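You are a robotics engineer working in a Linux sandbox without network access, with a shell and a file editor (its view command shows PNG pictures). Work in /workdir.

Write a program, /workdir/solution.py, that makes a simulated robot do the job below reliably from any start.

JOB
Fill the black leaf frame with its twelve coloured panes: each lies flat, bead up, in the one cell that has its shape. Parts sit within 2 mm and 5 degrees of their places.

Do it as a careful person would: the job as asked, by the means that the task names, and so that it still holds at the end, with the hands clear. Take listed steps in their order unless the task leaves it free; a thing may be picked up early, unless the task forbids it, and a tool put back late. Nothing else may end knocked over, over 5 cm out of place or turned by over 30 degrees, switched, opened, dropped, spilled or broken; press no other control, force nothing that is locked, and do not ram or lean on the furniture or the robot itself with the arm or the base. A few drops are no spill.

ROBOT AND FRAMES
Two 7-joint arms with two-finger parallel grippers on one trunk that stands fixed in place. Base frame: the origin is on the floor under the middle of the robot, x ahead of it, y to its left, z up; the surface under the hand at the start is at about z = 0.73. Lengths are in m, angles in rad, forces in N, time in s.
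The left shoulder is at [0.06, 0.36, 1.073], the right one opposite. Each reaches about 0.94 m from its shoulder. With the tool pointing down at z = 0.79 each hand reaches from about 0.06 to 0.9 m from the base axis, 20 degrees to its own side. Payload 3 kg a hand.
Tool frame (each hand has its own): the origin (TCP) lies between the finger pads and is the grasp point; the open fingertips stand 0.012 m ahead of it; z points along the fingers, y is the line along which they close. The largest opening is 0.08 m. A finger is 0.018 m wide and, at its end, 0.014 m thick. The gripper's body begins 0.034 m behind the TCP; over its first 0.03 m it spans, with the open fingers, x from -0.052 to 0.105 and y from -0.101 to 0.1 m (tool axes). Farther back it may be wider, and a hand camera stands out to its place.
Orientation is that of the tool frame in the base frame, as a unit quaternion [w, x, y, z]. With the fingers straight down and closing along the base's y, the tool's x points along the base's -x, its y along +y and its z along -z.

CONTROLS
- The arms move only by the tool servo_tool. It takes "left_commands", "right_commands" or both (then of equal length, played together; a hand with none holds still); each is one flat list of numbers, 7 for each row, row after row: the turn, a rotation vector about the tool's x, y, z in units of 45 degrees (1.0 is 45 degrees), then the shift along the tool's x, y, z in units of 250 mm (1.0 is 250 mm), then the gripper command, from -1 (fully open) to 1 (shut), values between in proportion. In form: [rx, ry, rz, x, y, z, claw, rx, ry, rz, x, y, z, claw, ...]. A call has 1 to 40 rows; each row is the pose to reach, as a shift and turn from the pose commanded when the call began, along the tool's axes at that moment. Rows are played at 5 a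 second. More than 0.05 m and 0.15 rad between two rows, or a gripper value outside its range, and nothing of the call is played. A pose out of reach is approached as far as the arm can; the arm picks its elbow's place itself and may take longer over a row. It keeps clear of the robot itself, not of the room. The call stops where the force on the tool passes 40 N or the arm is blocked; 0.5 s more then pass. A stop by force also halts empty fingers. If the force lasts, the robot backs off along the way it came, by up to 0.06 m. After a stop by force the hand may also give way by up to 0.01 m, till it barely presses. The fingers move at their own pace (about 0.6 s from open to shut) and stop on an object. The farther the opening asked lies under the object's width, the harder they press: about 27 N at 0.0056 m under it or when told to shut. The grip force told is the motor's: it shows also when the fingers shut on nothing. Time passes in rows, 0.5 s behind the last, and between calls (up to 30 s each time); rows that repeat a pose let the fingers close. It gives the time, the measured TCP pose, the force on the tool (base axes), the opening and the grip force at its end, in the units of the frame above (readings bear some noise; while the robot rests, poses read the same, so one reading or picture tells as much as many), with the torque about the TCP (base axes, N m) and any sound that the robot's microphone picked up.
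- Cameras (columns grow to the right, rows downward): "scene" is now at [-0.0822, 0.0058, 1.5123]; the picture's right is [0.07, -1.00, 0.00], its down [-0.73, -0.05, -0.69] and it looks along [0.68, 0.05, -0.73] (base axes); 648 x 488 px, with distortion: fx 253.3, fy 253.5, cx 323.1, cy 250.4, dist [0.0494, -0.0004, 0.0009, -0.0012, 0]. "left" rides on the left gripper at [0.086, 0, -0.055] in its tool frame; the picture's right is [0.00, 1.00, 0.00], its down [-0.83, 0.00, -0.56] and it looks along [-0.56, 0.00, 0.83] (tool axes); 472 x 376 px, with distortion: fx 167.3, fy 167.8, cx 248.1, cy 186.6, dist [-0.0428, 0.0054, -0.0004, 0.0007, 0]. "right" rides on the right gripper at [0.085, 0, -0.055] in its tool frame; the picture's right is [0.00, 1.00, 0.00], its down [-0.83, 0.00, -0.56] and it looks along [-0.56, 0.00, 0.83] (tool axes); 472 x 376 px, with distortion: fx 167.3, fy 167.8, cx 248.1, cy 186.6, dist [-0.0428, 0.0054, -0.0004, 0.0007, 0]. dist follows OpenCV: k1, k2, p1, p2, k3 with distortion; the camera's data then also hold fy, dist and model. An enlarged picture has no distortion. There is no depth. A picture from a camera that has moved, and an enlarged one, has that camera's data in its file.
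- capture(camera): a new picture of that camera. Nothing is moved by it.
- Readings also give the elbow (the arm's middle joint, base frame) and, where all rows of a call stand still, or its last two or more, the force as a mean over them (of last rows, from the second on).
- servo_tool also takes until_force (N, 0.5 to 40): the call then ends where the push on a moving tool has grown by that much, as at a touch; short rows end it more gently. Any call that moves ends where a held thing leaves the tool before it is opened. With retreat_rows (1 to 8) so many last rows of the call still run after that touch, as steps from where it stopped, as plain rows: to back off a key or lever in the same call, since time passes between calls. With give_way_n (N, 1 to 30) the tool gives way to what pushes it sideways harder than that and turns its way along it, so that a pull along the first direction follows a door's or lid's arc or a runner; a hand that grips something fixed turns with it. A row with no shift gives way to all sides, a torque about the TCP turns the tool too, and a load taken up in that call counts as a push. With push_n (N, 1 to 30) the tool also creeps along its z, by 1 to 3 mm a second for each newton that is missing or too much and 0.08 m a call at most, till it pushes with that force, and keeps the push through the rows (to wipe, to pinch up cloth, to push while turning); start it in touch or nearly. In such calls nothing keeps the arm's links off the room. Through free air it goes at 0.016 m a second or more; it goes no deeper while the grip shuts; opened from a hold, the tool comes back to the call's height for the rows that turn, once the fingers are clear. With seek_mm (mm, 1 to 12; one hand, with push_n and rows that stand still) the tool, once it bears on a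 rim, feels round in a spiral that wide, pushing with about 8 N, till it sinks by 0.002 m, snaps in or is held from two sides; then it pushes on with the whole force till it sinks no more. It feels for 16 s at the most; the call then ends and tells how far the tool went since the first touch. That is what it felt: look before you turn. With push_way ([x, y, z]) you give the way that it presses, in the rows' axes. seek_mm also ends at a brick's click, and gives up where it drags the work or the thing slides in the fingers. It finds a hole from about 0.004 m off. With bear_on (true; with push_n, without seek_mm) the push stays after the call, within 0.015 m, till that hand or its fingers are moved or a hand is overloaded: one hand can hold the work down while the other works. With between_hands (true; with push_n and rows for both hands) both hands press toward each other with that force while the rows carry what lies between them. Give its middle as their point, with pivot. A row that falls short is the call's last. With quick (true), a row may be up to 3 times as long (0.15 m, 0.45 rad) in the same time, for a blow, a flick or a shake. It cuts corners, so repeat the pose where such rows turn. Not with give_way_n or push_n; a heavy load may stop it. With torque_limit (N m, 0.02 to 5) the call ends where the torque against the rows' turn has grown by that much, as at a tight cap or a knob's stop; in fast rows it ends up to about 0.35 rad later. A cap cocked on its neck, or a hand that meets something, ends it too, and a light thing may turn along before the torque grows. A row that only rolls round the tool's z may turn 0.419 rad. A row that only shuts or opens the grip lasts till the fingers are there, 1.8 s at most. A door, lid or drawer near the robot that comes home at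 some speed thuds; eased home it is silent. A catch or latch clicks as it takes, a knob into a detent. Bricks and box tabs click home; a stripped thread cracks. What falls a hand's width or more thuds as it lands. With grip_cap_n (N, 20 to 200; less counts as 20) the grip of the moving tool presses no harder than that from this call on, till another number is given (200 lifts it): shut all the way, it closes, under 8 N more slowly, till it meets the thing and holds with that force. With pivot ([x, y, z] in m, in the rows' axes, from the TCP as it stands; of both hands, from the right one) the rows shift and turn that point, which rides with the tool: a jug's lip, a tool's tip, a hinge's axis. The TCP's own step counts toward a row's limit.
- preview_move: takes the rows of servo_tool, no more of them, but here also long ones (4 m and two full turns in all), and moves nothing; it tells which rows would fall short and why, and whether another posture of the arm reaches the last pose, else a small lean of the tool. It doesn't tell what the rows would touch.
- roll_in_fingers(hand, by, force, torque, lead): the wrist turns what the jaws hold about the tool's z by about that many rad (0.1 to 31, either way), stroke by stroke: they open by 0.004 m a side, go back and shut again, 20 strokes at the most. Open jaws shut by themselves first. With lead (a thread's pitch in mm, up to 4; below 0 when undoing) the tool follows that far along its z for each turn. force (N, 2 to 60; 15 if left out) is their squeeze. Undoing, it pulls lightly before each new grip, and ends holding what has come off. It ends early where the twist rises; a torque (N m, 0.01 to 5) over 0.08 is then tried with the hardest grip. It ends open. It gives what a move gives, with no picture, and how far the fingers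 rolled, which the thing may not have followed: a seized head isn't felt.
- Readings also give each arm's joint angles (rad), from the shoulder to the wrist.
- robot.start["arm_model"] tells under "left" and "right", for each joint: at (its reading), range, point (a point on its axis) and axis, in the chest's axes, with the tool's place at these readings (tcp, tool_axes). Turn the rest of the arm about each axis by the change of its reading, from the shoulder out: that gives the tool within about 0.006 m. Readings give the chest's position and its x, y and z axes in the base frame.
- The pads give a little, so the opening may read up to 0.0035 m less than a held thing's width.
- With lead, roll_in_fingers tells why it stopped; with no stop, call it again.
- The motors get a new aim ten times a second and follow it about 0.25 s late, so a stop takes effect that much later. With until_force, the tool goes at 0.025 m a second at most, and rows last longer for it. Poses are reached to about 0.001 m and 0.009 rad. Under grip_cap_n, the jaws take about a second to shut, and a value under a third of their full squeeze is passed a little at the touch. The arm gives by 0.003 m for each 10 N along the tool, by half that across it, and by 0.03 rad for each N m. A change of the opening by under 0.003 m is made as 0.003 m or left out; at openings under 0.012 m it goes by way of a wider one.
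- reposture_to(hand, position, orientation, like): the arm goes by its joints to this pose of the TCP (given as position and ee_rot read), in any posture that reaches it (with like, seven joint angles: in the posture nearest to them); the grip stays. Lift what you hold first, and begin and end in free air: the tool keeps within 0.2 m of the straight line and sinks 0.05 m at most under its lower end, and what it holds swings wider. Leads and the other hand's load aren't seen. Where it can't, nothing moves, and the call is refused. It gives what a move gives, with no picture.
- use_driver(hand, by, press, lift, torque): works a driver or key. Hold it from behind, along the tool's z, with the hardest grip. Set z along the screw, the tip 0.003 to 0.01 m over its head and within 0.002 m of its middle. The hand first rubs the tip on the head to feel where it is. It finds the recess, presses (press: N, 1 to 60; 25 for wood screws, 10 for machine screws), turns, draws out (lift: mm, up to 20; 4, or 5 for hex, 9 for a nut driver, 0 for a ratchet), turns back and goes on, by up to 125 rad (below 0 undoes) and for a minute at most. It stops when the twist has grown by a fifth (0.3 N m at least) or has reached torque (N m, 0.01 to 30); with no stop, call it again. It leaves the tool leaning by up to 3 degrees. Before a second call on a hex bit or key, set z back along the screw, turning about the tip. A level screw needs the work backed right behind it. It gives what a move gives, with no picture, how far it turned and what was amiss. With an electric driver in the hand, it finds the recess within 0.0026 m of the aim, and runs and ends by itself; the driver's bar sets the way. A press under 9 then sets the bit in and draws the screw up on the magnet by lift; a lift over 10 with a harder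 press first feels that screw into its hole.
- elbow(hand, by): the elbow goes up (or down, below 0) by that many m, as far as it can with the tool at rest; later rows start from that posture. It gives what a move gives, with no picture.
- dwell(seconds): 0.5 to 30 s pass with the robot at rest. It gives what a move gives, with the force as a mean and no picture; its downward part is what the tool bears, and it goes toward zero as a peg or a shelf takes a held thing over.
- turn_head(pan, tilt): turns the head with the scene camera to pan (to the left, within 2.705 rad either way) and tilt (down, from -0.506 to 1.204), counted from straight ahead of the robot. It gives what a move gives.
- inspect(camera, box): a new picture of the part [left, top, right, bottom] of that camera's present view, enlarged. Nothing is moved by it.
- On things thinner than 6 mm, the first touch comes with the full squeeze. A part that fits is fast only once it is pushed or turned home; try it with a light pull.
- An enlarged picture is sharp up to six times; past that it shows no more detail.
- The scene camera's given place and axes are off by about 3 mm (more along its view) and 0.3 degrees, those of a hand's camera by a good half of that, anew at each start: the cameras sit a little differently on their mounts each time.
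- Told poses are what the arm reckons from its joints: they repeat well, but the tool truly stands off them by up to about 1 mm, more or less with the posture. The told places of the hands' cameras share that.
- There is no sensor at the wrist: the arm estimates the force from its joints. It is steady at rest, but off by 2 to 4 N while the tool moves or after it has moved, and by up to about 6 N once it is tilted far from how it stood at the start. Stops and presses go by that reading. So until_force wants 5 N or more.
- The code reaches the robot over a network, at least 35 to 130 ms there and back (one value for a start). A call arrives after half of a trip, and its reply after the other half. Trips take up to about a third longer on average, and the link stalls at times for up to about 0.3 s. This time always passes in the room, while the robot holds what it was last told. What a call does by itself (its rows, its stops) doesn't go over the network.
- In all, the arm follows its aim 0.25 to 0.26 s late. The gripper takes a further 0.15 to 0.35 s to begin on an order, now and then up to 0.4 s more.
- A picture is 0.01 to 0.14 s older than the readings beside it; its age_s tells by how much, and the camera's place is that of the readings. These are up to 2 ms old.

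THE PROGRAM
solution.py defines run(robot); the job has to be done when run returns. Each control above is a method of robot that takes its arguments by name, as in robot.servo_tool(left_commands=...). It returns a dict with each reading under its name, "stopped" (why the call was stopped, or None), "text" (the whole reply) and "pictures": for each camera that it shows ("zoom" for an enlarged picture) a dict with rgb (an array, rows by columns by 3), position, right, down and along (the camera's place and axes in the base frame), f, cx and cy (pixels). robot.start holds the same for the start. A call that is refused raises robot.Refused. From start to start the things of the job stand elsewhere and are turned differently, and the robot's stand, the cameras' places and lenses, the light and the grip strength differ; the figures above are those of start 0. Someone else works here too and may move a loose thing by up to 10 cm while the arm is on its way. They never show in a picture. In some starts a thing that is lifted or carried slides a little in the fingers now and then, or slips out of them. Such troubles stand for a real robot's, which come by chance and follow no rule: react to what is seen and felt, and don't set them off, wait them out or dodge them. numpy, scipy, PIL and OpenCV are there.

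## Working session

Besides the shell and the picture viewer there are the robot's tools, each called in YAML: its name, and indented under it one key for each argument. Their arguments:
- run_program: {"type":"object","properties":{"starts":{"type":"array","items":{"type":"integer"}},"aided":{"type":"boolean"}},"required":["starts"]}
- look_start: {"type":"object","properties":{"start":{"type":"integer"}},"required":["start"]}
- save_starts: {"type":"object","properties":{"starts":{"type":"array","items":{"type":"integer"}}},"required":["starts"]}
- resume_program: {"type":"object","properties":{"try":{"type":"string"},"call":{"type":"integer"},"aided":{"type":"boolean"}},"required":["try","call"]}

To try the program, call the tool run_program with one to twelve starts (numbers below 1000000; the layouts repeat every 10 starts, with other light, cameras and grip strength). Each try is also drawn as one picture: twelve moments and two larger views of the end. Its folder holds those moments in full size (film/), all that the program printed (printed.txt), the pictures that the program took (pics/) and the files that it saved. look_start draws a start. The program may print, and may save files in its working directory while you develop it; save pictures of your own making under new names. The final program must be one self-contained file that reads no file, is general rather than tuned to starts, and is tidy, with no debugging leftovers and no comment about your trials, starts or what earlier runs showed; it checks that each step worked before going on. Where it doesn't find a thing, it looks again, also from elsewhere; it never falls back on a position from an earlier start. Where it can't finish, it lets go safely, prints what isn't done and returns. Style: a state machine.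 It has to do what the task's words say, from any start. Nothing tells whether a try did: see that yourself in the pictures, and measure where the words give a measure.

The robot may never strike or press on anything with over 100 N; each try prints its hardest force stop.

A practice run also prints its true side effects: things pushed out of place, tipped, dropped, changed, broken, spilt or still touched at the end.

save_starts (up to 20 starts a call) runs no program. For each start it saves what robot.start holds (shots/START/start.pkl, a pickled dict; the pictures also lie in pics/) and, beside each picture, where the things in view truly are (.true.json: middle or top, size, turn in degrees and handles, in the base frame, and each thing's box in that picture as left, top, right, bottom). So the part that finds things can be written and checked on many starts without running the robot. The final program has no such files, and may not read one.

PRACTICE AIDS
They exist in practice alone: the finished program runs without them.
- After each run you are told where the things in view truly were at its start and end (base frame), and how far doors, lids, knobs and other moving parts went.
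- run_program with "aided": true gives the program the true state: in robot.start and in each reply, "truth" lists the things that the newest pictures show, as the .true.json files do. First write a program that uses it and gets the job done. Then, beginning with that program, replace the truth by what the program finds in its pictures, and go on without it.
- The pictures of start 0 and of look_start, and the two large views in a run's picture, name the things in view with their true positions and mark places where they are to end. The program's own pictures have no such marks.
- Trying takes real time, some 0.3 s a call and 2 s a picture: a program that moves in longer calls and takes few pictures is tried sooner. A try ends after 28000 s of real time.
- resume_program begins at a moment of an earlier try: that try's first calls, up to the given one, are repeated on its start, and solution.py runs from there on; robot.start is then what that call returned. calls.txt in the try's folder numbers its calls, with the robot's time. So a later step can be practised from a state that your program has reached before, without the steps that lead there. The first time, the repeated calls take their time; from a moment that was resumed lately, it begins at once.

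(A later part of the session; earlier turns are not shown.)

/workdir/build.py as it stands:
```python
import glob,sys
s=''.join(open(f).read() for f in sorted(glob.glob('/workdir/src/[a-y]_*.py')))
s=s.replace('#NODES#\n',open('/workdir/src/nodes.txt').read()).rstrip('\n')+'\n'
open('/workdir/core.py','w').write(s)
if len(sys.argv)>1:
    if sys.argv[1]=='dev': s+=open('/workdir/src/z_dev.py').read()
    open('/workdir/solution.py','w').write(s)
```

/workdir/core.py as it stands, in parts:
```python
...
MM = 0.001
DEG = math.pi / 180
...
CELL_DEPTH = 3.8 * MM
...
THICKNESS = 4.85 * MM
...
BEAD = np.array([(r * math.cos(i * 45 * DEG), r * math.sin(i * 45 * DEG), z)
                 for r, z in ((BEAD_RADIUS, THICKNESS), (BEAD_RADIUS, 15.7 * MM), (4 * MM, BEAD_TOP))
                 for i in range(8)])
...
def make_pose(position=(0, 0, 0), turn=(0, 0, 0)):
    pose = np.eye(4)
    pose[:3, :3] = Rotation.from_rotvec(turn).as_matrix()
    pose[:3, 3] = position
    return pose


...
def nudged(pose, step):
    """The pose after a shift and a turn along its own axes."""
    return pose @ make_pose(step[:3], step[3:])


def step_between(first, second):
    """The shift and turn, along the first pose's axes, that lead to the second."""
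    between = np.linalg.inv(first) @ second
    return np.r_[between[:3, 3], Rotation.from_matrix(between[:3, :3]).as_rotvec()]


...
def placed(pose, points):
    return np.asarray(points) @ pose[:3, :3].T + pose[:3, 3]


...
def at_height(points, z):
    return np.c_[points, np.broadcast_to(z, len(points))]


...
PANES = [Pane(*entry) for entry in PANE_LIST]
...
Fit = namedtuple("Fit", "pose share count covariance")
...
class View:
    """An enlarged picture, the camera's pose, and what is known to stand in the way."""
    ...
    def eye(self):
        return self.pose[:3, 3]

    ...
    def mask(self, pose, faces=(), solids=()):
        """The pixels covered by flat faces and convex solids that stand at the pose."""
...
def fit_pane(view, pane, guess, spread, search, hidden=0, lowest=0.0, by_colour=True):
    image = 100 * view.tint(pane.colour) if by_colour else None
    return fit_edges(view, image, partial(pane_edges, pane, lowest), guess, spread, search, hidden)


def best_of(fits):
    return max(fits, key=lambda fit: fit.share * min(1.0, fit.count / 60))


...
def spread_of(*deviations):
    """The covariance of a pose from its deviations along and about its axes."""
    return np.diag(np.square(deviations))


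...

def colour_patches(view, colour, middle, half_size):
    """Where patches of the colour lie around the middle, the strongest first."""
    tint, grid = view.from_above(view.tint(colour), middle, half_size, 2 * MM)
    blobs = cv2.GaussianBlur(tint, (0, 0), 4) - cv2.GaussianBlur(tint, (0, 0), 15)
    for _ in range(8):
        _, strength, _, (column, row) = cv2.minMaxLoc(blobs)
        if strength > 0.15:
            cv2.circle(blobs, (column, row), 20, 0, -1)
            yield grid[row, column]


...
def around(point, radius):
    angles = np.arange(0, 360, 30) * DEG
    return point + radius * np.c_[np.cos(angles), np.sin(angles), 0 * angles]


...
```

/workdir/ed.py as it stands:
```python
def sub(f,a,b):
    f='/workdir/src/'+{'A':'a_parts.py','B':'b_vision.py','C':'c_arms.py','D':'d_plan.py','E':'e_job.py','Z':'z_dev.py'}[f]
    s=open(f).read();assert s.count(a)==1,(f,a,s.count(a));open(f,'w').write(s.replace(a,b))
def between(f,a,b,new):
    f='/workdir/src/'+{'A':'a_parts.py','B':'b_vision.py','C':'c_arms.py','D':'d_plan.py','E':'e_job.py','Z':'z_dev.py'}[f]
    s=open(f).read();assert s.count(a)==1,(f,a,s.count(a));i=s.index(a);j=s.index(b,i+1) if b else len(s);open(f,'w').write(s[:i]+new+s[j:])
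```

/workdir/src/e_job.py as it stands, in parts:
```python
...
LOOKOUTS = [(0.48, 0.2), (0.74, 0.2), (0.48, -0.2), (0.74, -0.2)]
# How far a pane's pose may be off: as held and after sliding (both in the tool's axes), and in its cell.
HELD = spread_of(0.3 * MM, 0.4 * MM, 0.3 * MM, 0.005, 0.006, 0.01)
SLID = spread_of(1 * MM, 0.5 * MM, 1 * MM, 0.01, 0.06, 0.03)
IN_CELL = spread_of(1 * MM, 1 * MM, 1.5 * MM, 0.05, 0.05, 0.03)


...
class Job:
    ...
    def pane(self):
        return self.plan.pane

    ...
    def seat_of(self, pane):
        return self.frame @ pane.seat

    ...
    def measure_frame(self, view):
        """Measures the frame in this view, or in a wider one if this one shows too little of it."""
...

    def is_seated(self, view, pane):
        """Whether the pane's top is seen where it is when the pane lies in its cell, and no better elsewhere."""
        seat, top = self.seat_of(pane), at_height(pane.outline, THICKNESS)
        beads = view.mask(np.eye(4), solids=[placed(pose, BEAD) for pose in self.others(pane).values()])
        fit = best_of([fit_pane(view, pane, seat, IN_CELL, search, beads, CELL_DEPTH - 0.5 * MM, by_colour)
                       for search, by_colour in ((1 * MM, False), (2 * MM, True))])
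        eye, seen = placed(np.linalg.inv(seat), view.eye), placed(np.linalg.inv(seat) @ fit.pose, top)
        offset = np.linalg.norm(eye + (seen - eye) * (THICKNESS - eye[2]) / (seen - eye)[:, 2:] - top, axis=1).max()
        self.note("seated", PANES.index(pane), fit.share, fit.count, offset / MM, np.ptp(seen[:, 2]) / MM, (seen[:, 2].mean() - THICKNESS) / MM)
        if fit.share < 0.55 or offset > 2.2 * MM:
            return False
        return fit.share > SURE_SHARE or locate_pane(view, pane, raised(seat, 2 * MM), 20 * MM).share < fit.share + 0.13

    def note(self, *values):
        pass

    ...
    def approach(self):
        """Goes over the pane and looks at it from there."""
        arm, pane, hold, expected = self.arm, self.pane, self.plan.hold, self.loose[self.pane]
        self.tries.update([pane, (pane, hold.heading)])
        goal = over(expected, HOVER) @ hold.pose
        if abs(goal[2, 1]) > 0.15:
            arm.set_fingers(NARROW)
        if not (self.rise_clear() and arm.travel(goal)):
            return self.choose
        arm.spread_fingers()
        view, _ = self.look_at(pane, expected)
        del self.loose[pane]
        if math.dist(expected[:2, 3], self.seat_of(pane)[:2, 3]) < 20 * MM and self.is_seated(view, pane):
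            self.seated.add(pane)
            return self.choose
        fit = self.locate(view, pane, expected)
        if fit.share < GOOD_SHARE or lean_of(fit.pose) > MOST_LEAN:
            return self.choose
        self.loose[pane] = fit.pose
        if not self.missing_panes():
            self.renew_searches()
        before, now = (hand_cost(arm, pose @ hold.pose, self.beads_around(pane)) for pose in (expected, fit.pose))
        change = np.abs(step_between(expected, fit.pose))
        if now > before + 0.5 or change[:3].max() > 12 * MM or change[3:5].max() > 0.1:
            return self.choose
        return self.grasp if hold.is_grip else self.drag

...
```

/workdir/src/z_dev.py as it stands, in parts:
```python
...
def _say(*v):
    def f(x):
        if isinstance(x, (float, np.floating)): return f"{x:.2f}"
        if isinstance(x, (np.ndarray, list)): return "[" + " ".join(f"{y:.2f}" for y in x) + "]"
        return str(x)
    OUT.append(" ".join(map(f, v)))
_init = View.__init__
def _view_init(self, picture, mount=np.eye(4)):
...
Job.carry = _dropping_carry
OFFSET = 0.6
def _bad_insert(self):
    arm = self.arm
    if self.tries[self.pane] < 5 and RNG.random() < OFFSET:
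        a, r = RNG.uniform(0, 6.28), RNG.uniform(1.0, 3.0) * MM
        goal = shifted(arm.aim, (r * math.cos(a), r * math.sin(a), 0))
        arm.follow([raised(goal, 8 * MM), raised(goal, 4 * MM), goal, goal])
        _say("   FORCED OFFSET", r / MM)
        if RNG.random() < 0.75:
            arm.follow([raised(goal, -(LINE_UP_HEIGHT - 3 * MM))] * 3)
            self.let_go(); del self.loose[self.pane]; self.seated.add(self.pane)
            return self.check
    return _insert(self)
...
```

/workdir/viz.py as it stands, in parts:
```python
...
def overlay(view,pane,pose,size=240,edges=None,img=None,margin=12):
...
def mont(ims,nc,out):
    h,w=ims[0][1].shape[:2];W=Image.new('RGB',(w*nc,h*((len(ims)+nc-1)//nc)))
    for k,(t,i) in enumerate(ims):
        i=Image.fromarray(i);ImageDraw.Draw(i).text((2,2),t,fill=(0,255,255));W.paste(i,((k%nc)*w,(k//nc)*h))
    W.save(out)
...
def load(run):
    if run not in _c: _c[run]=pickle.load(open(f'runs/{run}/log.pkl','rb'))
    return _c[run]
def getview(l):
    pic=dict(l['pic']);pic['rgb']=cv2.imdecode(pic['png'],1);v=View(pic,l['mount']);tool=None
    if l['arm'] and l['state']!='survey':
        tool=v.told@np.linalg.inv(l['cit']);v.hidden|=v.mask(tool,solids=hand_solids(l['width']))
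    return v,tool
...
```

```bash
cd /workdir && cat > t24.py <<'EOF'
import glob,re,sys
n=0
for f in sorted(glob.glob(f'runs/{sys.argv[1]}_*/log.txt')):
    L=open(f).read().split('\n');off=None
    for i,a in enumerate(L):
        if 'pic ' in a: pic=a.split()[-1]
        if 'FORCED OFF' in a: off=a.split()[-1]
        if a and a[0]!=' ' : state=a.split()[0]
        if 'verdict' in a:
            m=re.search(r'verdict (\d+) (\w+) \((\d+), ([\d.]+), ([\d.]+)',a);n+=1
            if m[2]=='False' or int(m[3])>0 or m[4]!='0.745': print(f[14:17],'pic',pic,state,L[i-1].strip(),'->',m[2],'tilt',m[3],'z',m[4],'d',m[5])
print(n)
EOF
python t24.py 016; grep -h -A2 "FORCED OFF" runs/016_*/log.txt | grep -E "^   insert" | tr '\n' ' ' | sed 's/\[[^]]*\]//g'; grep -c "FORCED OFF" runs/016_*/log.txt
```

```text
120 pic 45 check seated 6 0.57 277 3.06 7.03 -0.80 -> False tilt 5 z 0.747 d 3.1
120 pic 46 approach seated 6 0.48 230 0.56 0.75 -0.37 -> False tilt 5 z 0.747 d 3.1
120 pic 52 check seated 6 0.77 361 3.55 2.60 1.27 -> False tilt 3 z 0.746 d 0.4
120 pic 53 approach seated 6 0.66 296 1.63 3.09 0.39 -> True tilt 3 z 0.746 d 0.4
120 pic 70 check seated 1 0.68 220 0.95 0.29 0.80 -> False tilt 0 z 0.745 d 1.4
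120 pic 97 review seated 6 0.55 263 4.35 7.06 0.00 -> False tilt 3 z 0.746 d 0.8
120 pic 103 approach seated 6 0.72 327 1.67 2.36 0.93 -> True tilt 3 z 0.746 d 0.8
124 pic 36 check seated 0 0.88 325 2.58 2.41 1.17 -> False tilt 3 z 0.746 d 2.1
124 pic 37 approach seated 0 0.60 243 3.65 4.78 2.35 -> False tilt 3 z 0.746 d 2.1
124 pic 73 check seated 3 0.49 237 3.20 8.54 -0.47 -> False tilt 2 z 0.746 d 1.7
124 pic 74 approach seated 3 0.64 311 4.75 3.69 3.35 -> False tilt 2 z 0.746 d 1.7
125 pic 10 check seated 9 0.45 167 3.18 4.91 0.99 -> False tilt 5 z 0.747 d 0.2
125 pic 11 approach seated 9 0.57 193 4.05 3.76 2.61 -> False tilt 5 z 0.747 d 0.2
125 pic 26 check seated 2 0.57 278 1.10 2.33 0.92 -> False tilt 0 z 0.745 d 1.1
125 pic 48 check seated 1 0.47 152 1.99 2.43 0.37 -> False tilt 5 z 0.747 d 1.0
125 pic 49 approach seated 1 0.50 177 1.53 2.58 1.16 -> False tilt 5 z 0.747 d 1.0
125 pic 79 check seated 4 0.50 304 4.98 3.91 1.95 -> False tilt 3 z 0.747 d 0.7
125 pic 80 approach seated 4 0.68 418 2.19 4.83 2.84 -> False tilt 3 z 0.747 d 0.7
125 pic 96 review seated 4 0.63 244 1.07 0.84 0.49 -> False tilt 0 z 0.745 d 1.1
125 pic 98 review seated 6 0.75 359 1.14 0.24 1.09 -> False tilt 0 z 0.745 d 2.2
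114
   insert 1.23     insert 1.03     insert 2.12     insert 0.35     insert 0.73     insert 0.34     insert 1.72     insert 2.45     insert 1.48     insert 1.25  runs/016_start120/log.txt:10
runs/016_start122/log.txt:7
runs/016_start124/log.txt:11
runs/016_start125/log.txt:8
```

```bash
cd /workdir && cat > mkset.py <<'EOF'
import glob,re,pickle,math
from viz import *
out=[]
for f in sorted(glob.glob('runs/01[1-9]_*/log.txt')+glob.glob('runs/02[0-9]_*/log.txt')):
    run=f[5:-8];L=pickle.load(open(f[:-3]+'pkl','rb'))
    for a in open(f):
        if a[0]!=' ': state=a.split()[0];first=None
        m=re.match(r'\s+pic (\d+)',a)
        if m:
            pic=int(m[1]);first=pic if first is None else first
        m=re.match(r'\s+seated (\d+)',a)
        if m and pic+1<len(L):
            k=int(m[1]);i=first if state=='check' else pic;l=dict(L[i]);l['frame']=L[pic+1]['frame'] if state=='check' else l['frame']
            if not l['truth']: continue
            p=PANES[k];o=placed(l['frame']@p.seat,at_height(p.outline,0));mid=(o.min(0)+o.max(0))[:2]/2;ext=(o.max(0)-o.min(0))[:2]
            c=[t for t in l['truth'] if t['name']=='leaf pane']
            t=min(c,key=lambda t:math.dist(t['centre'][:2],mid))
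            d=math.dist(t['centre'][:2],mid)
            good=t['tilt']==0 and t['centre'][2]==0.745 and d<.004 and abs(t['yaw']+90)<8
            l.pop('truth');out.append(dict(run=run,i=i,k=k,state=state,l=l,good=good,tilt=t['tilt'],z=t['centre'][2],d=d))
pickle.dump(out,open('seatset.pkl','wb'))
print(len(out),sum(o['good'] for o in out))
for o in out:
    if not o['good']: print(o['run'][0:3]+o['run'][9:],o['i'],o['k'],o['state'][0],o['tilt'],o['z'],round(o['d']*1000),end=' | ')
EOF
python mkset.py; cat > t25.py <<'EOF'
from viz import *
S=pickle.load(open('seatset.pkl','rb'));ims=[]
want=[('016_start120',53),('016_start120',103),('016_start120',70),('016_start125',26),('016_start125',96),('016_start125',98),('016_start120',52),('016_start124',37)]
for w in want:
    o=[o for o in S if (o['run'],o['i'])==w or (o['run'],o['i']+1)==w and o['state']=='check'][0]
    v,_=getview(o['l']);p=PANES[o['k']];seat=o['l']['frame']@p.seat
    f=fit_pane(v,p,seat,spread_of(.6*MM,.6*MM,.3*MM,.004,.004,.015),1*MM,0,CELL_DEPTH-.5*MM,False)
    ims.append((f"{w[1]} {o['good']} {f.share:.2f}",overlay(v,p,f.pose,340,partial(pane_edges,p,CELL_DEPTH-.5*MM))))
mont(ims,4,'m.png')
EOF
python t25.py
```

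```text
917 851
01118 14 1 a 0 0.749 17 | 01118 66 6 a 8 0.748 6 | 01118 67 6 a 8 0.748 6 | 01137 35 6 a 7 0.748 9 | 01137 36 6 a 7 0.748 9 | 01142 12 1 a 7 0.747 2 | 01142 30 10 a 2 0.75 22 | 01228 31 0 a 8 0.748 9 | 01228 32 0 a 8 0.748 9 | 01228 36 8 a 107 0.747 15 | 01228 42 8 a 106 0.747 14 | 01228 43 8 a 106 0.747 14 | 01228 52 8 a 110 0.747 15 | 01228 54 8 a 106 0.747 14 | 01228 82 0 a 8 0.748 6 | 01228 83 0 a 8 0.748 6 | 01228 90 8 a 80 0.749 9 | 01228 96 7 a 9 0.748 2 | 01228 97 7 a 9 0.748 2 | 01228 111 8 a 117 0.744 9 | 01247 52 7 a 0 0.749 9 | 01253 33 0 a 8 0.748 8 | 01253 34 0 a 8 0.748 8 | 01265 21 6 a 7 0.748 15 | 01265 112 6 r 6 0.748 12 | 01265 118 6 a 6 0.748 12 | 01276 46 5 a 0 0.749 7 | 01276 54 0 a 8 0.748 9 | 01276 55 0 a 8 0.748 9 | 01276 104 7 a 10 0.748 1 | 01276 105 7 a 10 0.748 1 | 01289 37 8 a 0 0.749 6 | 01347 21 8 a 7 0.747 2 | 01347 22 8 a 7 0.747 2 | 01353 17 1 a 11 0.747 4 | 01353 18 1 a 11 0.747 4 | 01353 76 4 a 0 0.749 5 | 01365 20 6 a 7 0.748 17 | 01365 21 6 a 7 0.748 17 | 01365 101 5 a 0 0.745 4 | 01365 102 5 a 0 0.745 4 | 01365 103 5 a 0 0.745 4 | 01389 8 9 a 5 0.748 3 | 01389 55 7 a 0 0.749 12 | 01389 57 7 a 0 0.749 7 | 01389 67 5 a 3 0.747 2 | 014108 86 4 r 0 0.745 5 | 014108 87 5 r 0 0.745 5 | 014108 91 9 r 0 0.745 5 | 014108 95 5 a 0 0.745 5 | 016120 45 6 c 5 0.747 3 | 016120 46 6 a 5 0.747 3 | 016120 52 6 c 3 0.746 0 | 016120 53 6 a 3 0.746 0 | 016120 97 6 r 3 0.746 1 | 016120 103 6 a 3 0.746 1 | 016124 36 0 c 3 0.746 2 | 016124 37 0 a 3 0.746 2 | 016124 73 3 c 2 0.746 2 | 016124 74 3 a 2 0.746 2 | 016125 10 9 c 5 0.747 0 | 016125 11 9 a 5 0.747 0 | 016125 47 1 c 5 0.747 1 | 016125 49 1 a 5 0.747 1 | 016125 79 4 c 3 0.747 1 | 016125 80 4 a 3 0.747 1 | 
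```

View /workdir/m.png

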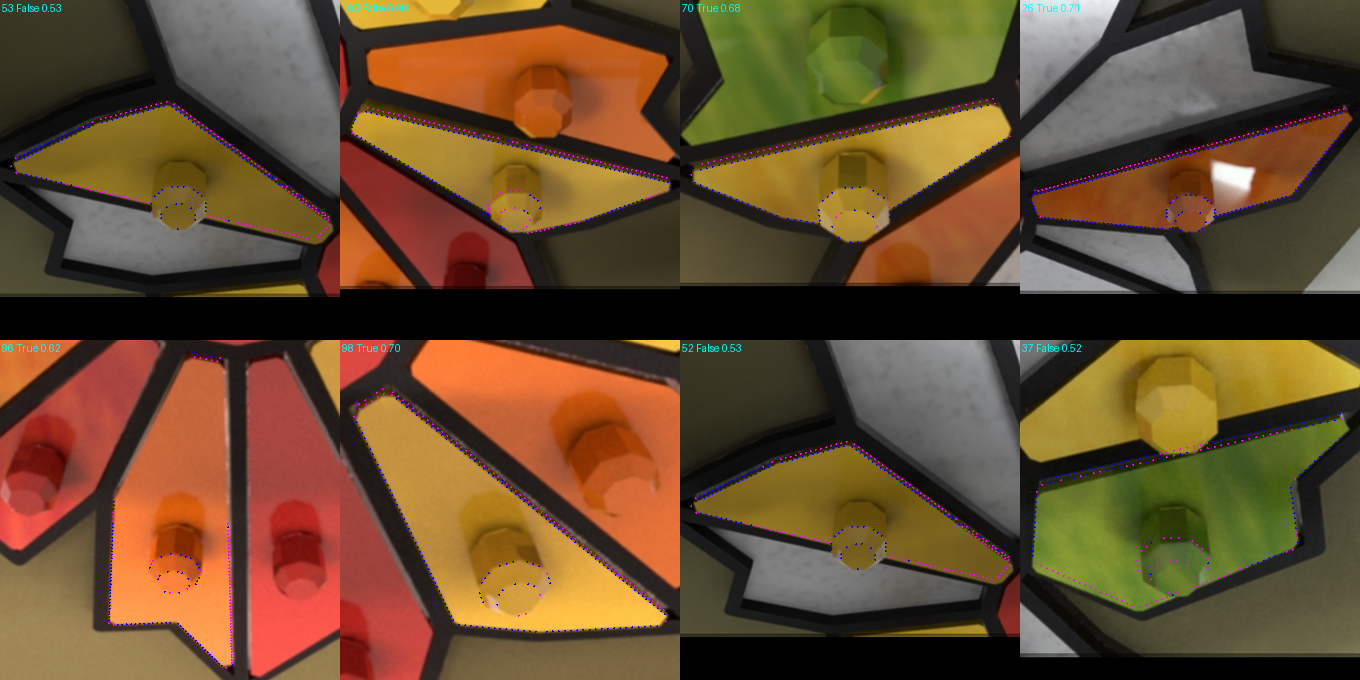

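```bash
cd /workdir && cat > t26.py <<'EOF'
from viz import *
import time,sys
from multiprocessing import Pool
S=pickle.load(open('seatset.pkl','rb'))
FLAT=spread_of(.6*MM,.6*MM,.4*MM,.004,.004,.015)
PROP=spread_of(1*MM,1*MM,.6*MM,.02,.02,.02)
def feats(o):
    l=o['l'];v,_=getview(l);p=PANES[o['k']];seat=l['frame']@p.seat
    others={**{PANES[k]:q for k,q in l['loose'].items()},**{PANES[k]:l['frame']@PANES[k].seat for k in l['seated']}};others.pop(p,None)
    beads=v.mask(np.eye(4),solids=[placed(q,BEAD) for q in others.values()])
    t=time.time()
    flat=best_of([fit_pane(v,p,seat,FLAT,s,beads,THICKNESS,c) for s,c in ((1*MM,False),(1.5*MM,True))])
    t1=time.time()-t
    fits=[]
    for a in np.arange(8)*45*DEG:
        d=np.array([math.cos(a),math.sin(a)]);r=p.outline@d;ang=CELL_DEPTH/np.ptp(r)
        start=seat@make_pose((*(1.2*MM*d),-r.min()*ang),(ang*d[1],-ang*d[0],0))
        fits+=[fit_pane(v,p,start,PROP,1.5*MM,beads,THICKNESS,c) for c in (False,True)]
    zr=lambda f:placed(np.linalg.inv(seat)@f.pose,at_height(p.outline,0))[:,2]
    b=best_of(fits)
    pr=[f for f in fits if np.ptp(zr(f))>2.5*MM];bp=best_of(pr) if pr else Fit(seat,0,0,0)
    return dict(flat=flat.share,n=flat.count,step=step_between(seat,flat.pose)/MM,fz=np.ptp(zr(flat))/MM,best=b.share,bz=np.ptp(zr(b))/MM,bmax=zr(b).max()/MM,prop=bp.share,t1=t1,t=time.time()-t)
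if __name__=='__main__':
    sel=[o for j,o in enumerate(S) if not o['good'] or o['run']>='015' or j%3==0]
    R=Pool(2).map(feats,sel)
    pickle.dump([({k:v for k,v in o.items() if k!='l'},r) for o,r in zip(sel,R)],open('seatfeat.pkl','wb'))
EOF
time python t26.py; cat > t27.py <<'EOF'
import pickle,numpy as np
D=pickle.load(open('seatfeat.pkl','rb'))
good=lambda o:o['tilt']==0 and o['z']==.745
G=[(o,r) for o,r in D if good(o)];B=[(o,r) for o,r in D if not good(o)]
for k in ('flat','n','fz','bz','t1','t'): print(k,np.round(np.percentile([r[k] for o,r in G],[0,1,5,50,95,99,100]),2))
print('prop-flat',np.round(np.percentile([r['prop']-r['flat'] for o,r in G],[50,95,99,100]),2),'best-flat',np.round(np.percentile([r['best']-r['flat'] for o,r in G],[50,95,99,100]),2))
f=lambda o,r:print(o['run'][:3]+o['run'][9:],o['i'],o['k'],o['state'][0],'tilt',o['tilt'],'flat %.2f n %d fz %.1f best %.2f bz %.1f prop %.2f'%(r['flat'],r['n'],r['fz'],r['best'],r['bz'],r['prop']),np.round(r['step'][:3],1))
print(len(G),'good, worst:')
for o,r in sorted(G,key=lambda x:x[1]['flat']-x[1]['prop'])[:7]+sorted(G,key=lambda x:x[1]['flat'])[:7]:f(o,r)
print(len(B),'bad, worst:')
for o,r in sorted(B,key=lambda x:-x[1]['flat'])[:16]:f(o,r)
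EOF
python t27.py
```

```text
flat [0.51 0.68 0.77 0.94 0.98 0.99 0.99]
n [108.  157.9 210.9 342.  589.  601.  614. ]
fz [0.03 0.05 0.08 0.21 0.59 0.7  0.83]
bz [0.01 0.03 0.08 0.38 1.1  2.47 6.93]
t1 [0.02 0.02 0.02 0.03 0.03 0.04 0.05]
t [0.18 0.18 0.19 0.25 0.3  0.33 0.37]
prop-flat [-0.18 -0.01  0.1   0.21] best-flat [0.   0.07 0.22 0.34]
459 good, worst:
01353 123 5 r tilt 0 flat 0.51 n 186 fz 0.3 best 0.72 bz 6.8 prop 0.72 [ 0.4 -0.5  1. ]
014105 82 5 r tilt 0 flat 0.68 n 201 fz 0.3 best 0.95 bz 0.6 prop 0.86 [ 0.5 -0.4  1.1]
016125 97 5 r tilt 0 flat 0.65 n 246 fz 0.1 best 0.84 bz 0.6 prop 0.77 [ 0.  -0.2  0.6]
014101 107 5 r tilt 0 flat 0.74 n 219 fz 0.8 best 0.84 bz 4.1 prop 0.84 [0.8 0.3 0.8]
01289 114 5 r tilt 0 flat 0.69 n 210 fz 0.7 best 0.81 bz 0.8 prop 0.79 [ 0.4 -0.2  0.4]
01137 83 5 r tilt 0 flat 0.71 n 215 fz 0.6 best 0.87 bz 2.4 prop 0.81 [0.5 0.5 0.7]
014107 77 4 r tilt 0 flat 0.75 n 255 fz 0.1 best 0.88 bz 0.5 prop 0.83 [-0.7 -0.2  0.8]
01353 123 5 r tilt 0 flat 0.51 n 186 fz 0.3 best 0.72 bz 6.8 prop 0.72 [ 0.4 -0.5  1. ]
01289 35 8 a tilt 0 flat 0.61 n 171 fz 0.1 best 0.95 bz 0.5 prop 0.62 [ 0.8 -0.7 -0.3]
016125 97 5 r tilt 0 flat 0.65 n 246 fz 0.1 best 0.84 bz 0.6 prop 0.77 [ 0.  -0.2  0.6]
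016125 96 4 r tilt 0 flat 0.65 n 204 fz 0.6 best 0.91 bz 0.6 prop 0.67 [0.  0.4 0.1]
014105 82 5 r tilt 0 flat 0.68 n 201 fz 0.3 best 0.95 bz 0.6 prop 0.86 [ 0.5 -0.4  1.1]
01253 45 8 a tilt 0 flat 0.68 n 216 fz 0.2 best 0.90 bz 0.1 prop 0.69 [-1.   0.6  0.6]
016120 96 5 r tilt 0 flat 0.68 n 280 fz 0.4 best 0.79 bz 1.0 prop 0.74 [-0.2  0.3  0.3]
59 bad, worst:
016120 97 6 r tilt 3 flat 0.87 n 418 fz 0.1 best 0.92 bz 2.3 prop 0.77 [0.5 0.3 0. ]
016120 103 6 a tilt 3 flat 0.85 n 389 fz 0.3 best 0.97 bz 2.4 prop 0.78 [ 0.5  0.  -0.2]
016120 52 6 c tilt 3 flat 0.80 n 376 fz 0.5 best 0.97 bz 2.6 prop 0.97 [ 0.4 -0.6  0.4]
016124 74 3 a tilt 2 flat 0.78 n 384 fz 0.4 best 0.93 bz 2.4 prop 0.66 [-0.4 -0.7  0.9]
016125 79 4 c tilt 3 flat 0.74 n 450 fz 0.7 best 0.97 bz 5.2 prop 0.97 [-0.7  0.6  0.7]
01137 35 6 a tilt 7 flat 0.72 n 319 fz 0.1 best 0.31 bz 5.3 prop 0.31 [-1.2  0.3 -1.1]
016120 53 6 a tilt 3 flat 0.72 n 325 fz 0.0 best 0.97 bz 2.3 prop 0.86 [-2.   0.7 -0.1]
016125 80 4 a tilt 3 flat 0.71 n 437 fz 0.4 best 0.97 bz 4.7 prop 0.97 [-0.  -0.2  0.6]
016124 36 0 c tilt 3 flat 0.70 n 266 fz 0.4 best 0.97 bz 2.4 prop 0.75 [-0.7 -0.6 -0.3]
016124 73 3 c tilt 2 flat 0.68 n 308 fz 0.1 best 0.95 bz 2.2 prop 0.89 [ 1.5  0.2 -0.5]
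01365 20 6 a tilt 7 flat 0.67 n 275 fz 0.2 best 0.39 bz 5.7 prop 0.39 [-2.1 -0.   0.5]
016124 37 0 a tilt 3 flat 0.67 n 275 fz 0.4 best 0.95 bz 2.6 prop 0.95 [-0.   1.   0.5]
01389 67 5 a tilt 3 flat 0.65 n 370 fz 0.2 best 0.93 bz 4.0 prop 0.93 [-0.6  0.5  0.3]
01265 112 6 r tilt 6 flat 0.64 n 304 fz 0.3 best 0.64 bz 3.2 prop 0.64 [-0.   0.1 -0.2]
01228 90 8 a tilt 80 flat 0.63 n 145 fz 0.1 best 0.23 bz 5.1 prop 0.23 [ 1.1  0.7 -1. ]
01228 111 8 a tilt 117 flat 0.63 n 142 fz 0.0 best 0.49 bz 3.0 prop 0.49 [-1.7 -0.6 -0.1]
real	1m9.000s
user	2m12.711s
sys	0m0.412s
```

```bash
cd /workdir && cat > t26.py <<'EOF'
from viz import *
import time,sys
from multiprocessing import Pool
S=pickle.load(open('seatset.pkl','rb'))
PROP=spread_of(1*MM,1*MM,.6*MM,.02,.02,.02)
def props(p):
    yield np.eye(4)
    for a in np.arange(8)*45*DEG:
        d=np.array([math.cos(a),math.sin(a)]);r=p.outline@d;ang=CELL_DEPTH/np.ptp(r)
        yield make_pose((*(1.2*MM*d),-r.min()*ang),(ang*d[1],-ang*d[0],0))
def feats(o):
    l=o['l'];v,_=getview(l);p=PANES[o['k']];seat=l['frame']@p.seat
    others={**{PANES[k]:q for k,q in l['loose'].items()},**{PANES[k]:l['frame']@PANES[k].seat for k in l['seated']}};others.pop(p,None)
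    beads=v.mask(np.eye(4),solids=[placed(q,BEAD) for q in others.values()])
    b=best_of([fit_pane(v,p,seat@q,PROP,1.5*MM,beads,THICKNESS,c) for q in props(p) for c in (False,True)])
    o0=at_height(p.outline,0);d=(placed(np.linalg.inv(seat)@b.pose,o0)-o0)/MM
    return dict(s=b.share,n=b.count,bz=np.ptp(d[:,2]),mz=d[:,2].mean(),xy=np.linalg.norm(d[:,:2],axis=1).max(),xyz=np.linalg.norm(d,axis=1).max())
if __name__=='__main__':
    R=Pool(2).map(feats,S)
    pickle.dump([({k:v for k,v in o.items() if k!='l'},r) for o,r in zip(S,R)],open('seatfeat.pkl','wb'))
EOF
python t26.py; cat > t27.py <<'EOF'
import pickle,numpy as np
D=pickle.load(open('seatfeat.pkl','rb'))
good=lambda o:o['tilt']==0 and o['z']==.745
G=[(o,r) for o,r in D if good(o)];B=[(o,r) for o,r in D if not good(o)]
for st in ('check','review','approach'):
  print(st,sum(o['state']==st for o,r in G))
  for k in ('s','bz','mz','xy','xyz'): print('  ',k,np.round(np.percentile([r[k] for o,r in G if o['state']==st],[0,1,5,50,95,99,100]),2))
f=lambda o,r:print(o['run'][:3]+o['run'][9:],o['i'],o['k'],o['state'][0],'tilt',o['tilt'],' '.join('%s %.2f'%kv for kv in r.items()))
ok=lambda r:r['s']>.78 and r['bz']<1.5 and r['xyz']<2.6
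print('FN')
for o,r in G:
    if not ok(r):f(o,r)
print(len(B),'bad, worst:')
for o,r in sorted([b for b in B if b[1]['s']>.62],key=lambda x:x[1]['bz'])[:12]:f(o,r)
EOF
python t27.py
```

```text
check 378
   s [0.71 0.81 0.9  0.96 0.98 0.99 0.99]
   bz [0.03 0.05 0.07 0.29 0.86 1.21 1.73]
   mz [-0.7  -0.14  0.04  0.34  0.77  1.14  2.15]
   xy [0.07 0.11 0.15 0.45 0.96 1.41 2.03]
   xyz [0.15 0.26 0.34 0.67 1.3  1.74 2.8 ]
review 435
   s [0.57 0.74 0.84 0.94 0.97 0.97 0.98]
   bz [0.07 0.1  0.16 0.53 1.24 3.06 6.78]
   mz [-0.39 -0.32 -0.12  0.41  1.73  3.16  4.3 ]
   xy [0.05 0.11 0.21 0.57 1.59 2.76 4.11]
   xyz [0.25 0.37 0.45 0.9  3.07 4.76 6.27]
approach 45
   s [0.69 0.71 0.85 0.96 0.98 0.99 0.99]
   bz [0.04 0.06 0.11 0.28 0.71 1.34 1.81]
   mz [-1.1  -0.97 -0.62  0.15  0.89  1.25  1.39]
   xy [0.63 0.64 0.78 1.32 3.2  3.56 3.56]
   xyz [0.68 0.76 0.89 1.37 3.4  3.56 3.56]
FN
01118 94 5 r tilt 0 s 0.83 n 262.00 bz 1.62 mz 3.67 xy 2.65 xyz 5.32
01137 82 4 r tilt 0 s 0.89 n 301.00 bz 0.65 mz 2.66 xy 2.42 xyz 3.74
01137 83 5 r tilt 0 s 0.87 n 382.00 bz 2.42 mz 1.76 xy 1.28 xyz 3.15
01142 90 4 r tilt 0 s 0.87 n 141.00 bz 0.60 mz 2.82 xy 2.74 xyz 3.92
01228 134 11 c tilt 0 s 0.76 n 166.00 bz 0.77 mz 0.67 xy 0.83 xyz 1.30
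01228 143 5 r tilt 0 s 0.89 n 289.00 bz 0.45 mz 2.58 xy 2.58 xyz 3.79
01247 98 11 c tilt 0 s 0.71 n 143.00 bz 1.73 mz 1.26 xy 2.03 xyz 2.80
01247 105 5 r tilt 0 s 0.89 n 425.00 bz 1.48 mz 1.64 xy 1.38 xyz 2.71
01253 82 0 r tilt 0 s 0.73 n 225.00 bz 0.90 mz -0.05 xy 0.57 xyz 0.68
01253 87 5 r tilt 0 s 0.85 n 269.00 bz 1.16 mz 3.06 xy 1.82 xyz 4.07
01265 111 5 r tilt 0 s 0.84 n 273.00 bz 1.07 mz 2.07 xy 1.26 xyz 2.91
01289 34 8 a tilt 0 s 0.94 n 265.00 bz 0.42 mz 1.06 xy 3.22 xyz 3.41
01289 35 8 a tilt 0 s 0.95 n 268.00 bz 0.49 mz 1.39 xy 3.04 xyz 3.36
01289 113 3 r tilt 0 s 0.89 n 450.00 bz 1.48 mz 1.57 xy 1.59 xyz 2.61
01289 114 5 r tilt 0 s 0.81 n 337.00 bz 0.85 mz 2.26 xy 2.41 xyz 3.65
01347 89 4 r tilt 0 s 0.83 n 234.00 bz 1.07 mz 4.30 xy 4.11 xyz 6.27
01347 120 5 r tilt 0 s 0.90 n 408.00 bz 1.41 mz 1.64 xy 1.68 xyz 2.89
01353 123 5 r tilt 0 s 0.72 n 83.00 bz 6.78 mz 1.50 xy 1.63 xyz 4.97
01353 124 6 r tilt 0 s 0.57 n 275.00 bz 0.35 mz 0.44 xy 0.78 xyz 0.97
01353 126 10 r tilt 0 s 0.78 n 202.00 bz 0.35 mz 0.17 xy 0.56 xyz 0.62
01353 232 5 r tilt 0 s 0.67 n 198.00 bz 5.25 mz 1.96 xy 0.62 xyz 4.51
01353 234 10 r tilt 0 s 0.70 n 181.00 bz 0.19 mz 0.24 xy 0.71 xyz 0.77
01353 239 10 a tilt 0 s 0.72 n 246.00 bz 0.12 mz -0.62 xy 0.99 xyz 1.15
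01353 241 10 a tilt 0 s 0.69 n 228.00 bz 0.19 mz -0.59 xy 1.20 xyz 1.30
01365 91 4 r tilt 0 s 0.83 n 399.00 bz 2.97 mz 1.59 xy 1.29 xyz 3.37
01365 100 5 a tilt 0 s 0.95 n 539.00 bz 1.81 mz 0.58 xy 2.11 xyz 2.50
01365 101 5 a tilt 0 s 0.99 n 555.00 bz 0.55 mz 0.12 xy 3.14 xyz 3.14
01365 102 5 a tilt 0 s 0.98 n 611.00 bz 0.46 mz -0.05 xy 3.55 xyz 3.55
01365 103 5 a tilt 0 s 0.97 n 603.00 bz 0.47 mz 0.05 xy 3.56 xyz 3.56
01389 98 3 r tilt 0 s 0.91 n 459.00 bz 1.09 mz 1.72 xy 1.59 xyz 2.64
014100 79 4 r tilt 0 s 0.83 n 324.00 bz 0.35 mz 3.37 xy 3.15 xyz 4.74
014101 83 4 r tilt 0 s 0.80 n 375.00 bz 2.54 mz 1.29 xy 1.40 xyz 3.04
014101 84 5 r tilt 0 s 0.83 n 343.00 bz 1.89 mz 1.33 xy 1.89 xyz 2.92
014101 106 4 r tilt 0 s 0.83 n 395.00 bz 3.64 mz 1.78 xy 1.06 xyz 3.81
014101 107 5 r tilt 0 s 0.84 n 246.00 bz 4.06 mz 2.00 xy 1.14 xyz 3.92
014104 81 5 r tilt 0 s 0.90 n 294.00 bz 0.63 mz 2.61 xy 2.42 xyz 3.83
014105 81 4 r tilt 0 s 0.79 n 367.00 bz 3.11 mz 2.26 xy 1.56 xyz 4.19
014107 77 4 r tilt 0 s 0.88 n 299.00 bz 0.49 mz 2.07 xy 2.11 xyz 3.02
014108 85 3 r tilt 0 s 0.89 n 456.00 bz 0.72 mz 1.64 xy 1.90 xyz 2.73
014109 45 7 c tilt 0 s 0.98 n 409.00 bz 0.27 mz 2.15 xy 1.70 xyz 2.78
014109 79 4 r tilt 0 s 0.89 n 232.00 bz 0.43 mz 2.58 xy 2.77 xyz 3.96
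015113 77 5 r tilt 0 s 0.85 n 459.00 bz 0.53 mz 2.97 xy 2.64 xyz 4.19
015116 81 4 r tilt 0 s 0.87 n 336.00 bz 0.97 mz 4.26 xy 4.09 xyz 6.23
015117 84 5 r tilt 0 s 0.90 n 416.00 bz 0.36 mz 2.43 xy 2.09 xyz 3.35
015118 85 5 r tilt 0 s 0.88 n 414.00 bz 0.69 mz 3.22 xy 3.14 xyz 4.77
016120 96 5 r tilt 0 s 0.79 n 404.00 bz 1.00 mz 2.91 xy 2.43 xyz 4.26
016120 102 11 r tilt 0 s 0.77 n 191.00 bz 1.11 mz 0.07 xy 0.76 xyz 0.94
016125 102 10 r tilt 0 s 0.78 n 183.00 bz 1.32 mz 0.82 xy 0.39 xyz 1.50
59 bad, worst:
01228 111 8 a tilt 117 s 0.64 n 145.00 bz 0.27 mz -0.26 xy 1.77 xyz 1.80
01353 76 4 a tilt 0 s 0.95 n 547.00 bz 0.33 mz 3.33 xy 4.12 xyz 5.28
01228 90 8 a tilt 80 s 0.63 n 145.00 bz 0.65 mz -0.04 xy 1.47 xyz 1.49
01365 20 6 a tilt 7 s 0.71 n 297.00 bz 0.86 mz 1.18 xy 1.92 xyz 2.57
01265 21 6 a tilt 7 s 0.75 n 309.00 bz 1.08 mz 1.59 xy 2.08 xyz 2.88
01137 35 6 a tilt 7 s 0.69 n 309.00 bz 1.31 mz 0.43 xy 2.06 xyz 2.31
01265 112 6 r tilt 6 s 0.64 n 310.00 bz 1.99 mz -0.02 xy 0.79 xyz 1.34
016124 73 3 c tilt 2 s 0.95 n 433.00 bz 2.30 mz 1.11 xy 1.46 xyz 2.93
016120 97 6 r tilt 3 s 0.92 n 447.00 bz 2.32 mz 2.03 xy 1.70 xyz 3.88
016120 53 6 a tilt 3 s 0.97 n 440.00 bz 2.33 mz 1.50 xy 0.53 xyz 3.07
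016120 103 6 a tilt 3 s 0.97 n 443.00 bz 2.33 mz 0.76 xy 1.05 xyz 2.34
016124 36 0 c tilt 3 s 0.97 n 366.00 bz 2.42 mz 1.18 xy 1.19 xyz 2.83
```

```bash
cd /workdir && python - <<'EOF'
import pickle,numpy as np
D=pickle.load(open('seatfeat.pkl','rb'))
G=[(o,r) for o,r in D if o['tilt']==0 and o['z']==.745 and o['run']>='015']
for st in ('check','review'):
    print(st)
    for k in range(12):
        a=np.array([[r[x] for x in ('s','bz','xyz')] for o,r in G if o['k']==k and o['state']==st])
        print(k,'s %.2f bz %.1f xyz %.1f'%(a[:,0].min(),a[:,1].max(),a[:,2].max()),end=' | ')
    print()
print(sorted(round(r['s'],2) for o,r in D if o['k']==11 and o['z']==.745))
EOF
```

```text
check
0 s 0.90 bz 0.3 xyz 1.1 | 1 s 0.95 bz 0.4 xyz 1.3 | 2 s 0.98 bz 0.3 xyz 1.2 | 3 s 0.91 bz 0.9 xyz 1.2 | 4 s 0.96 bz 1.2 xyz 1.5 | 5 s 0.96 bz 0.7 xyz 1.2 | 6 s 0.96 bz 0.5 xyz 1.4 | 7 s 0.95 bz 0.7 xyz 1.3 | 8 s 0.88 bz 0.4 xyz 1.1 | 9 s 0.92 bz 0.3 xyz 0.9 | 10 s 0.94 bz 0.1 xyz 0.8 | 11 s 0.92 bz 0.8 xyz 0.9 | 
review
0 s 0.87 bz 1.5 xyz 1.0 | 1 s 0.91 bz 0.3 xyz 1.6 | 2 s 0.94 bz 0.7 xyz 1.4 | 3 s 0.89 bz 1.0 xyz 2.2 | 4 s 0.86 bz 1.0 xyz 6.2 | 5 s 0.79 bz 1.0 xyz 4.8 | 6 s 0.94 bz 0.5 xyz 1.8 | 7 s 0.95 bz 1.0 xyz 1.4 | 8 s 0.87 bz 0.8 xyz 2.2 | 9 s 0.88 bz 1.0 xyz 1.3 | 10 s 0.78 bz 1.3 xyz 1.5 | 11 s 0.77 bz 1.1 xyz 1.0 | 
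[0.71, 0.76, 0.77, 0.79, 0.79, 0.81, 0.83, 0.85, 0.85, 0.86, 0.87, 0.87, 0.88, 0.88, 0.88, 0.88, 0.89, 0.89, 0.9, 0.9, 0.9, 0.9, 0.9, 0.9, 0.9, 0.9, 0.9, 0.91, 0.91, 0.91, 0.91, 0.91, 0.92, 0.92, 0.92, 0.92, 0.92, 0.92, 0.92, 0.93, 0.93, 0.93, 0.93, 0.94, 0.94, 0.95, 0.95, 0.95, 0.95, 0.95, 0.95, 0.95, 0.95, 0.95, 0.95, 0.96, 0.96, 0.96, 0.96, 0.97, 0.97]
```

```bash
cd /workdir && cat > e5.py <<'EOF'
from ed import *
sub('B','''def colour_patches(''','''def lies_in_cell(view, pane, seat, hidden):
    """Whether the pane's top is seen level and in its place, rather than propped on a lead."""
    starts = [seat]
    for x, y, _ in around((0, 0, 0), 1):
        reach = pane.outline @ (x, y)
        lean = CELL_DEPTH / np.ptp(reach)
        starts.append(nudged(seat, (1.2 * MM * x, 1.2 * MM * y, -reach.min() * lean, lean * y, -lean * x, 0)))
    spread = spread_of(1 * MM, 1 * MM, 0.6 * MM, 0.02, 0.02, 0.02)
    fit = best_of([fit_pane(view, pane, start, spread, 1.5 * MM, hidden, THICKNESS, by_colour)
                   for start in starts for by_colour in (True, False)])
    outline = at_height(pane.outline, 0)
    offsets = placed(np.linalg.inv(seat) @ fit.pose, outline) - outline
    NOTE("seated", PANES.index(pane), fit.share, fit.count, np.linalg.norm(offsets, axis=1).max() / MM, np.ptp(offsets[:, 2]) / MM)
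    return fit.share > 0.8 and np.ptp(offsets[:, 2]) < 1.6 * MM and np.linalg.norm(offsets, axis=1).max() < 2.5 * MM


def colour_patches(''')
between('E','    def is_seated(self','    def note(self','''    def is_seated(self, view, pane):
        beads = view.mask(np.eye(4), solids=[placed(pose, BEAD) for pose in self.others(pane).values()])
        return lies_in_cell(view, pane, self.seat_of(pane), beads)

''')
sub('E','''# How far a pane's pose may be off: as held and after sliding (both in the tool's axes), and in its cell.
''','''# How far a held pane's pose may be off, in the tool's axes: as it was gripped, and after sliding.
''')
sub('E','''IN_CELL = spread_of(1 * MM, 1 * MM, 1.5 * MM, 0.05, 0.05, 0.03)
''','')
sub('E','''        del self.loose[pane]
        if math.dist(expected[:2, 3], self.seat_of(pane)[:2, 3]) < 20 * MM and self.is_seated(view, pane):
''','''        is_at_cell = math.dist(expected[:2, 3], self.seat_of(pane)[:2, 3]) < 20 * MM and self.measure_frame(view)
        del self.loose[pane]
        if is_at_cell and self.is_seated(view, pane):
''')
sub('Z','''_init = View.__init__''','''NOTE = lambda *v: _say("  ", *v)
_init = View.__init__''')
sub('Z','OFFSET = 0.6','OFFSET = 0.7')
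sub('Z','RNG.uniform(1.0, 3.0)','RNG.uniform(1.3, 3.2)')
EOF
python e5.py && python build.py dev && python -c "import solution" && sed -n '/def approach/,/def drag/p' src/e_job.py
```

```text
    def approach(self):
        """Goes over the pane and looks at it from there."""
        arm, pane, hold, expected = self.arm, self.pane, self.plan.hold, self.loose[self.pane]
        self.tries.update([pane, (pane, hold.heading)])
        goal = over(expected, HOVER) @ hold.pose
        if abs(goal[2, 1]) > 0.15:
            arm.set_fingers(NARROW)
        if not (self.rise_clear() and arm.travel(goal)):
            return self.choose
        arm.spread_fingers()
        view, _ = self.look_at(pane, expected)
        is_at_cell = math.dist(expected[:2, 3], self.seat_of(pane)[:2, 3]) < 20 * MM and self.measure_frame(view)
        del self.loose[pane]
        if is_at_cell and self.is_seated(view, pane):
            self.seated.add(pane)
            return self.choose
        fit = self.locate(view, pane, expected)
        if fit.share < GOOD_SHARE or lean_of(fit.pose) > MOST_LEAN:
            return self.choose
        self.loose[pane] = fit.pose
        if not self.missing_panes():
            self.renew_searches()
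        before, now = (hand_cost(arm, pose @ hold.pose, self.beads_around(pane)) for pose in (expected, fit.pose))
        change = np.abs(step_between(expected, fit.pose))
        if now > before + 0.5 or change[:3].max() > 12 * MM or change[3:5].max() > 0.1:
            return self.choose
        return self.grasp if hold.is_grip else self.drag

    def drag(self):
```

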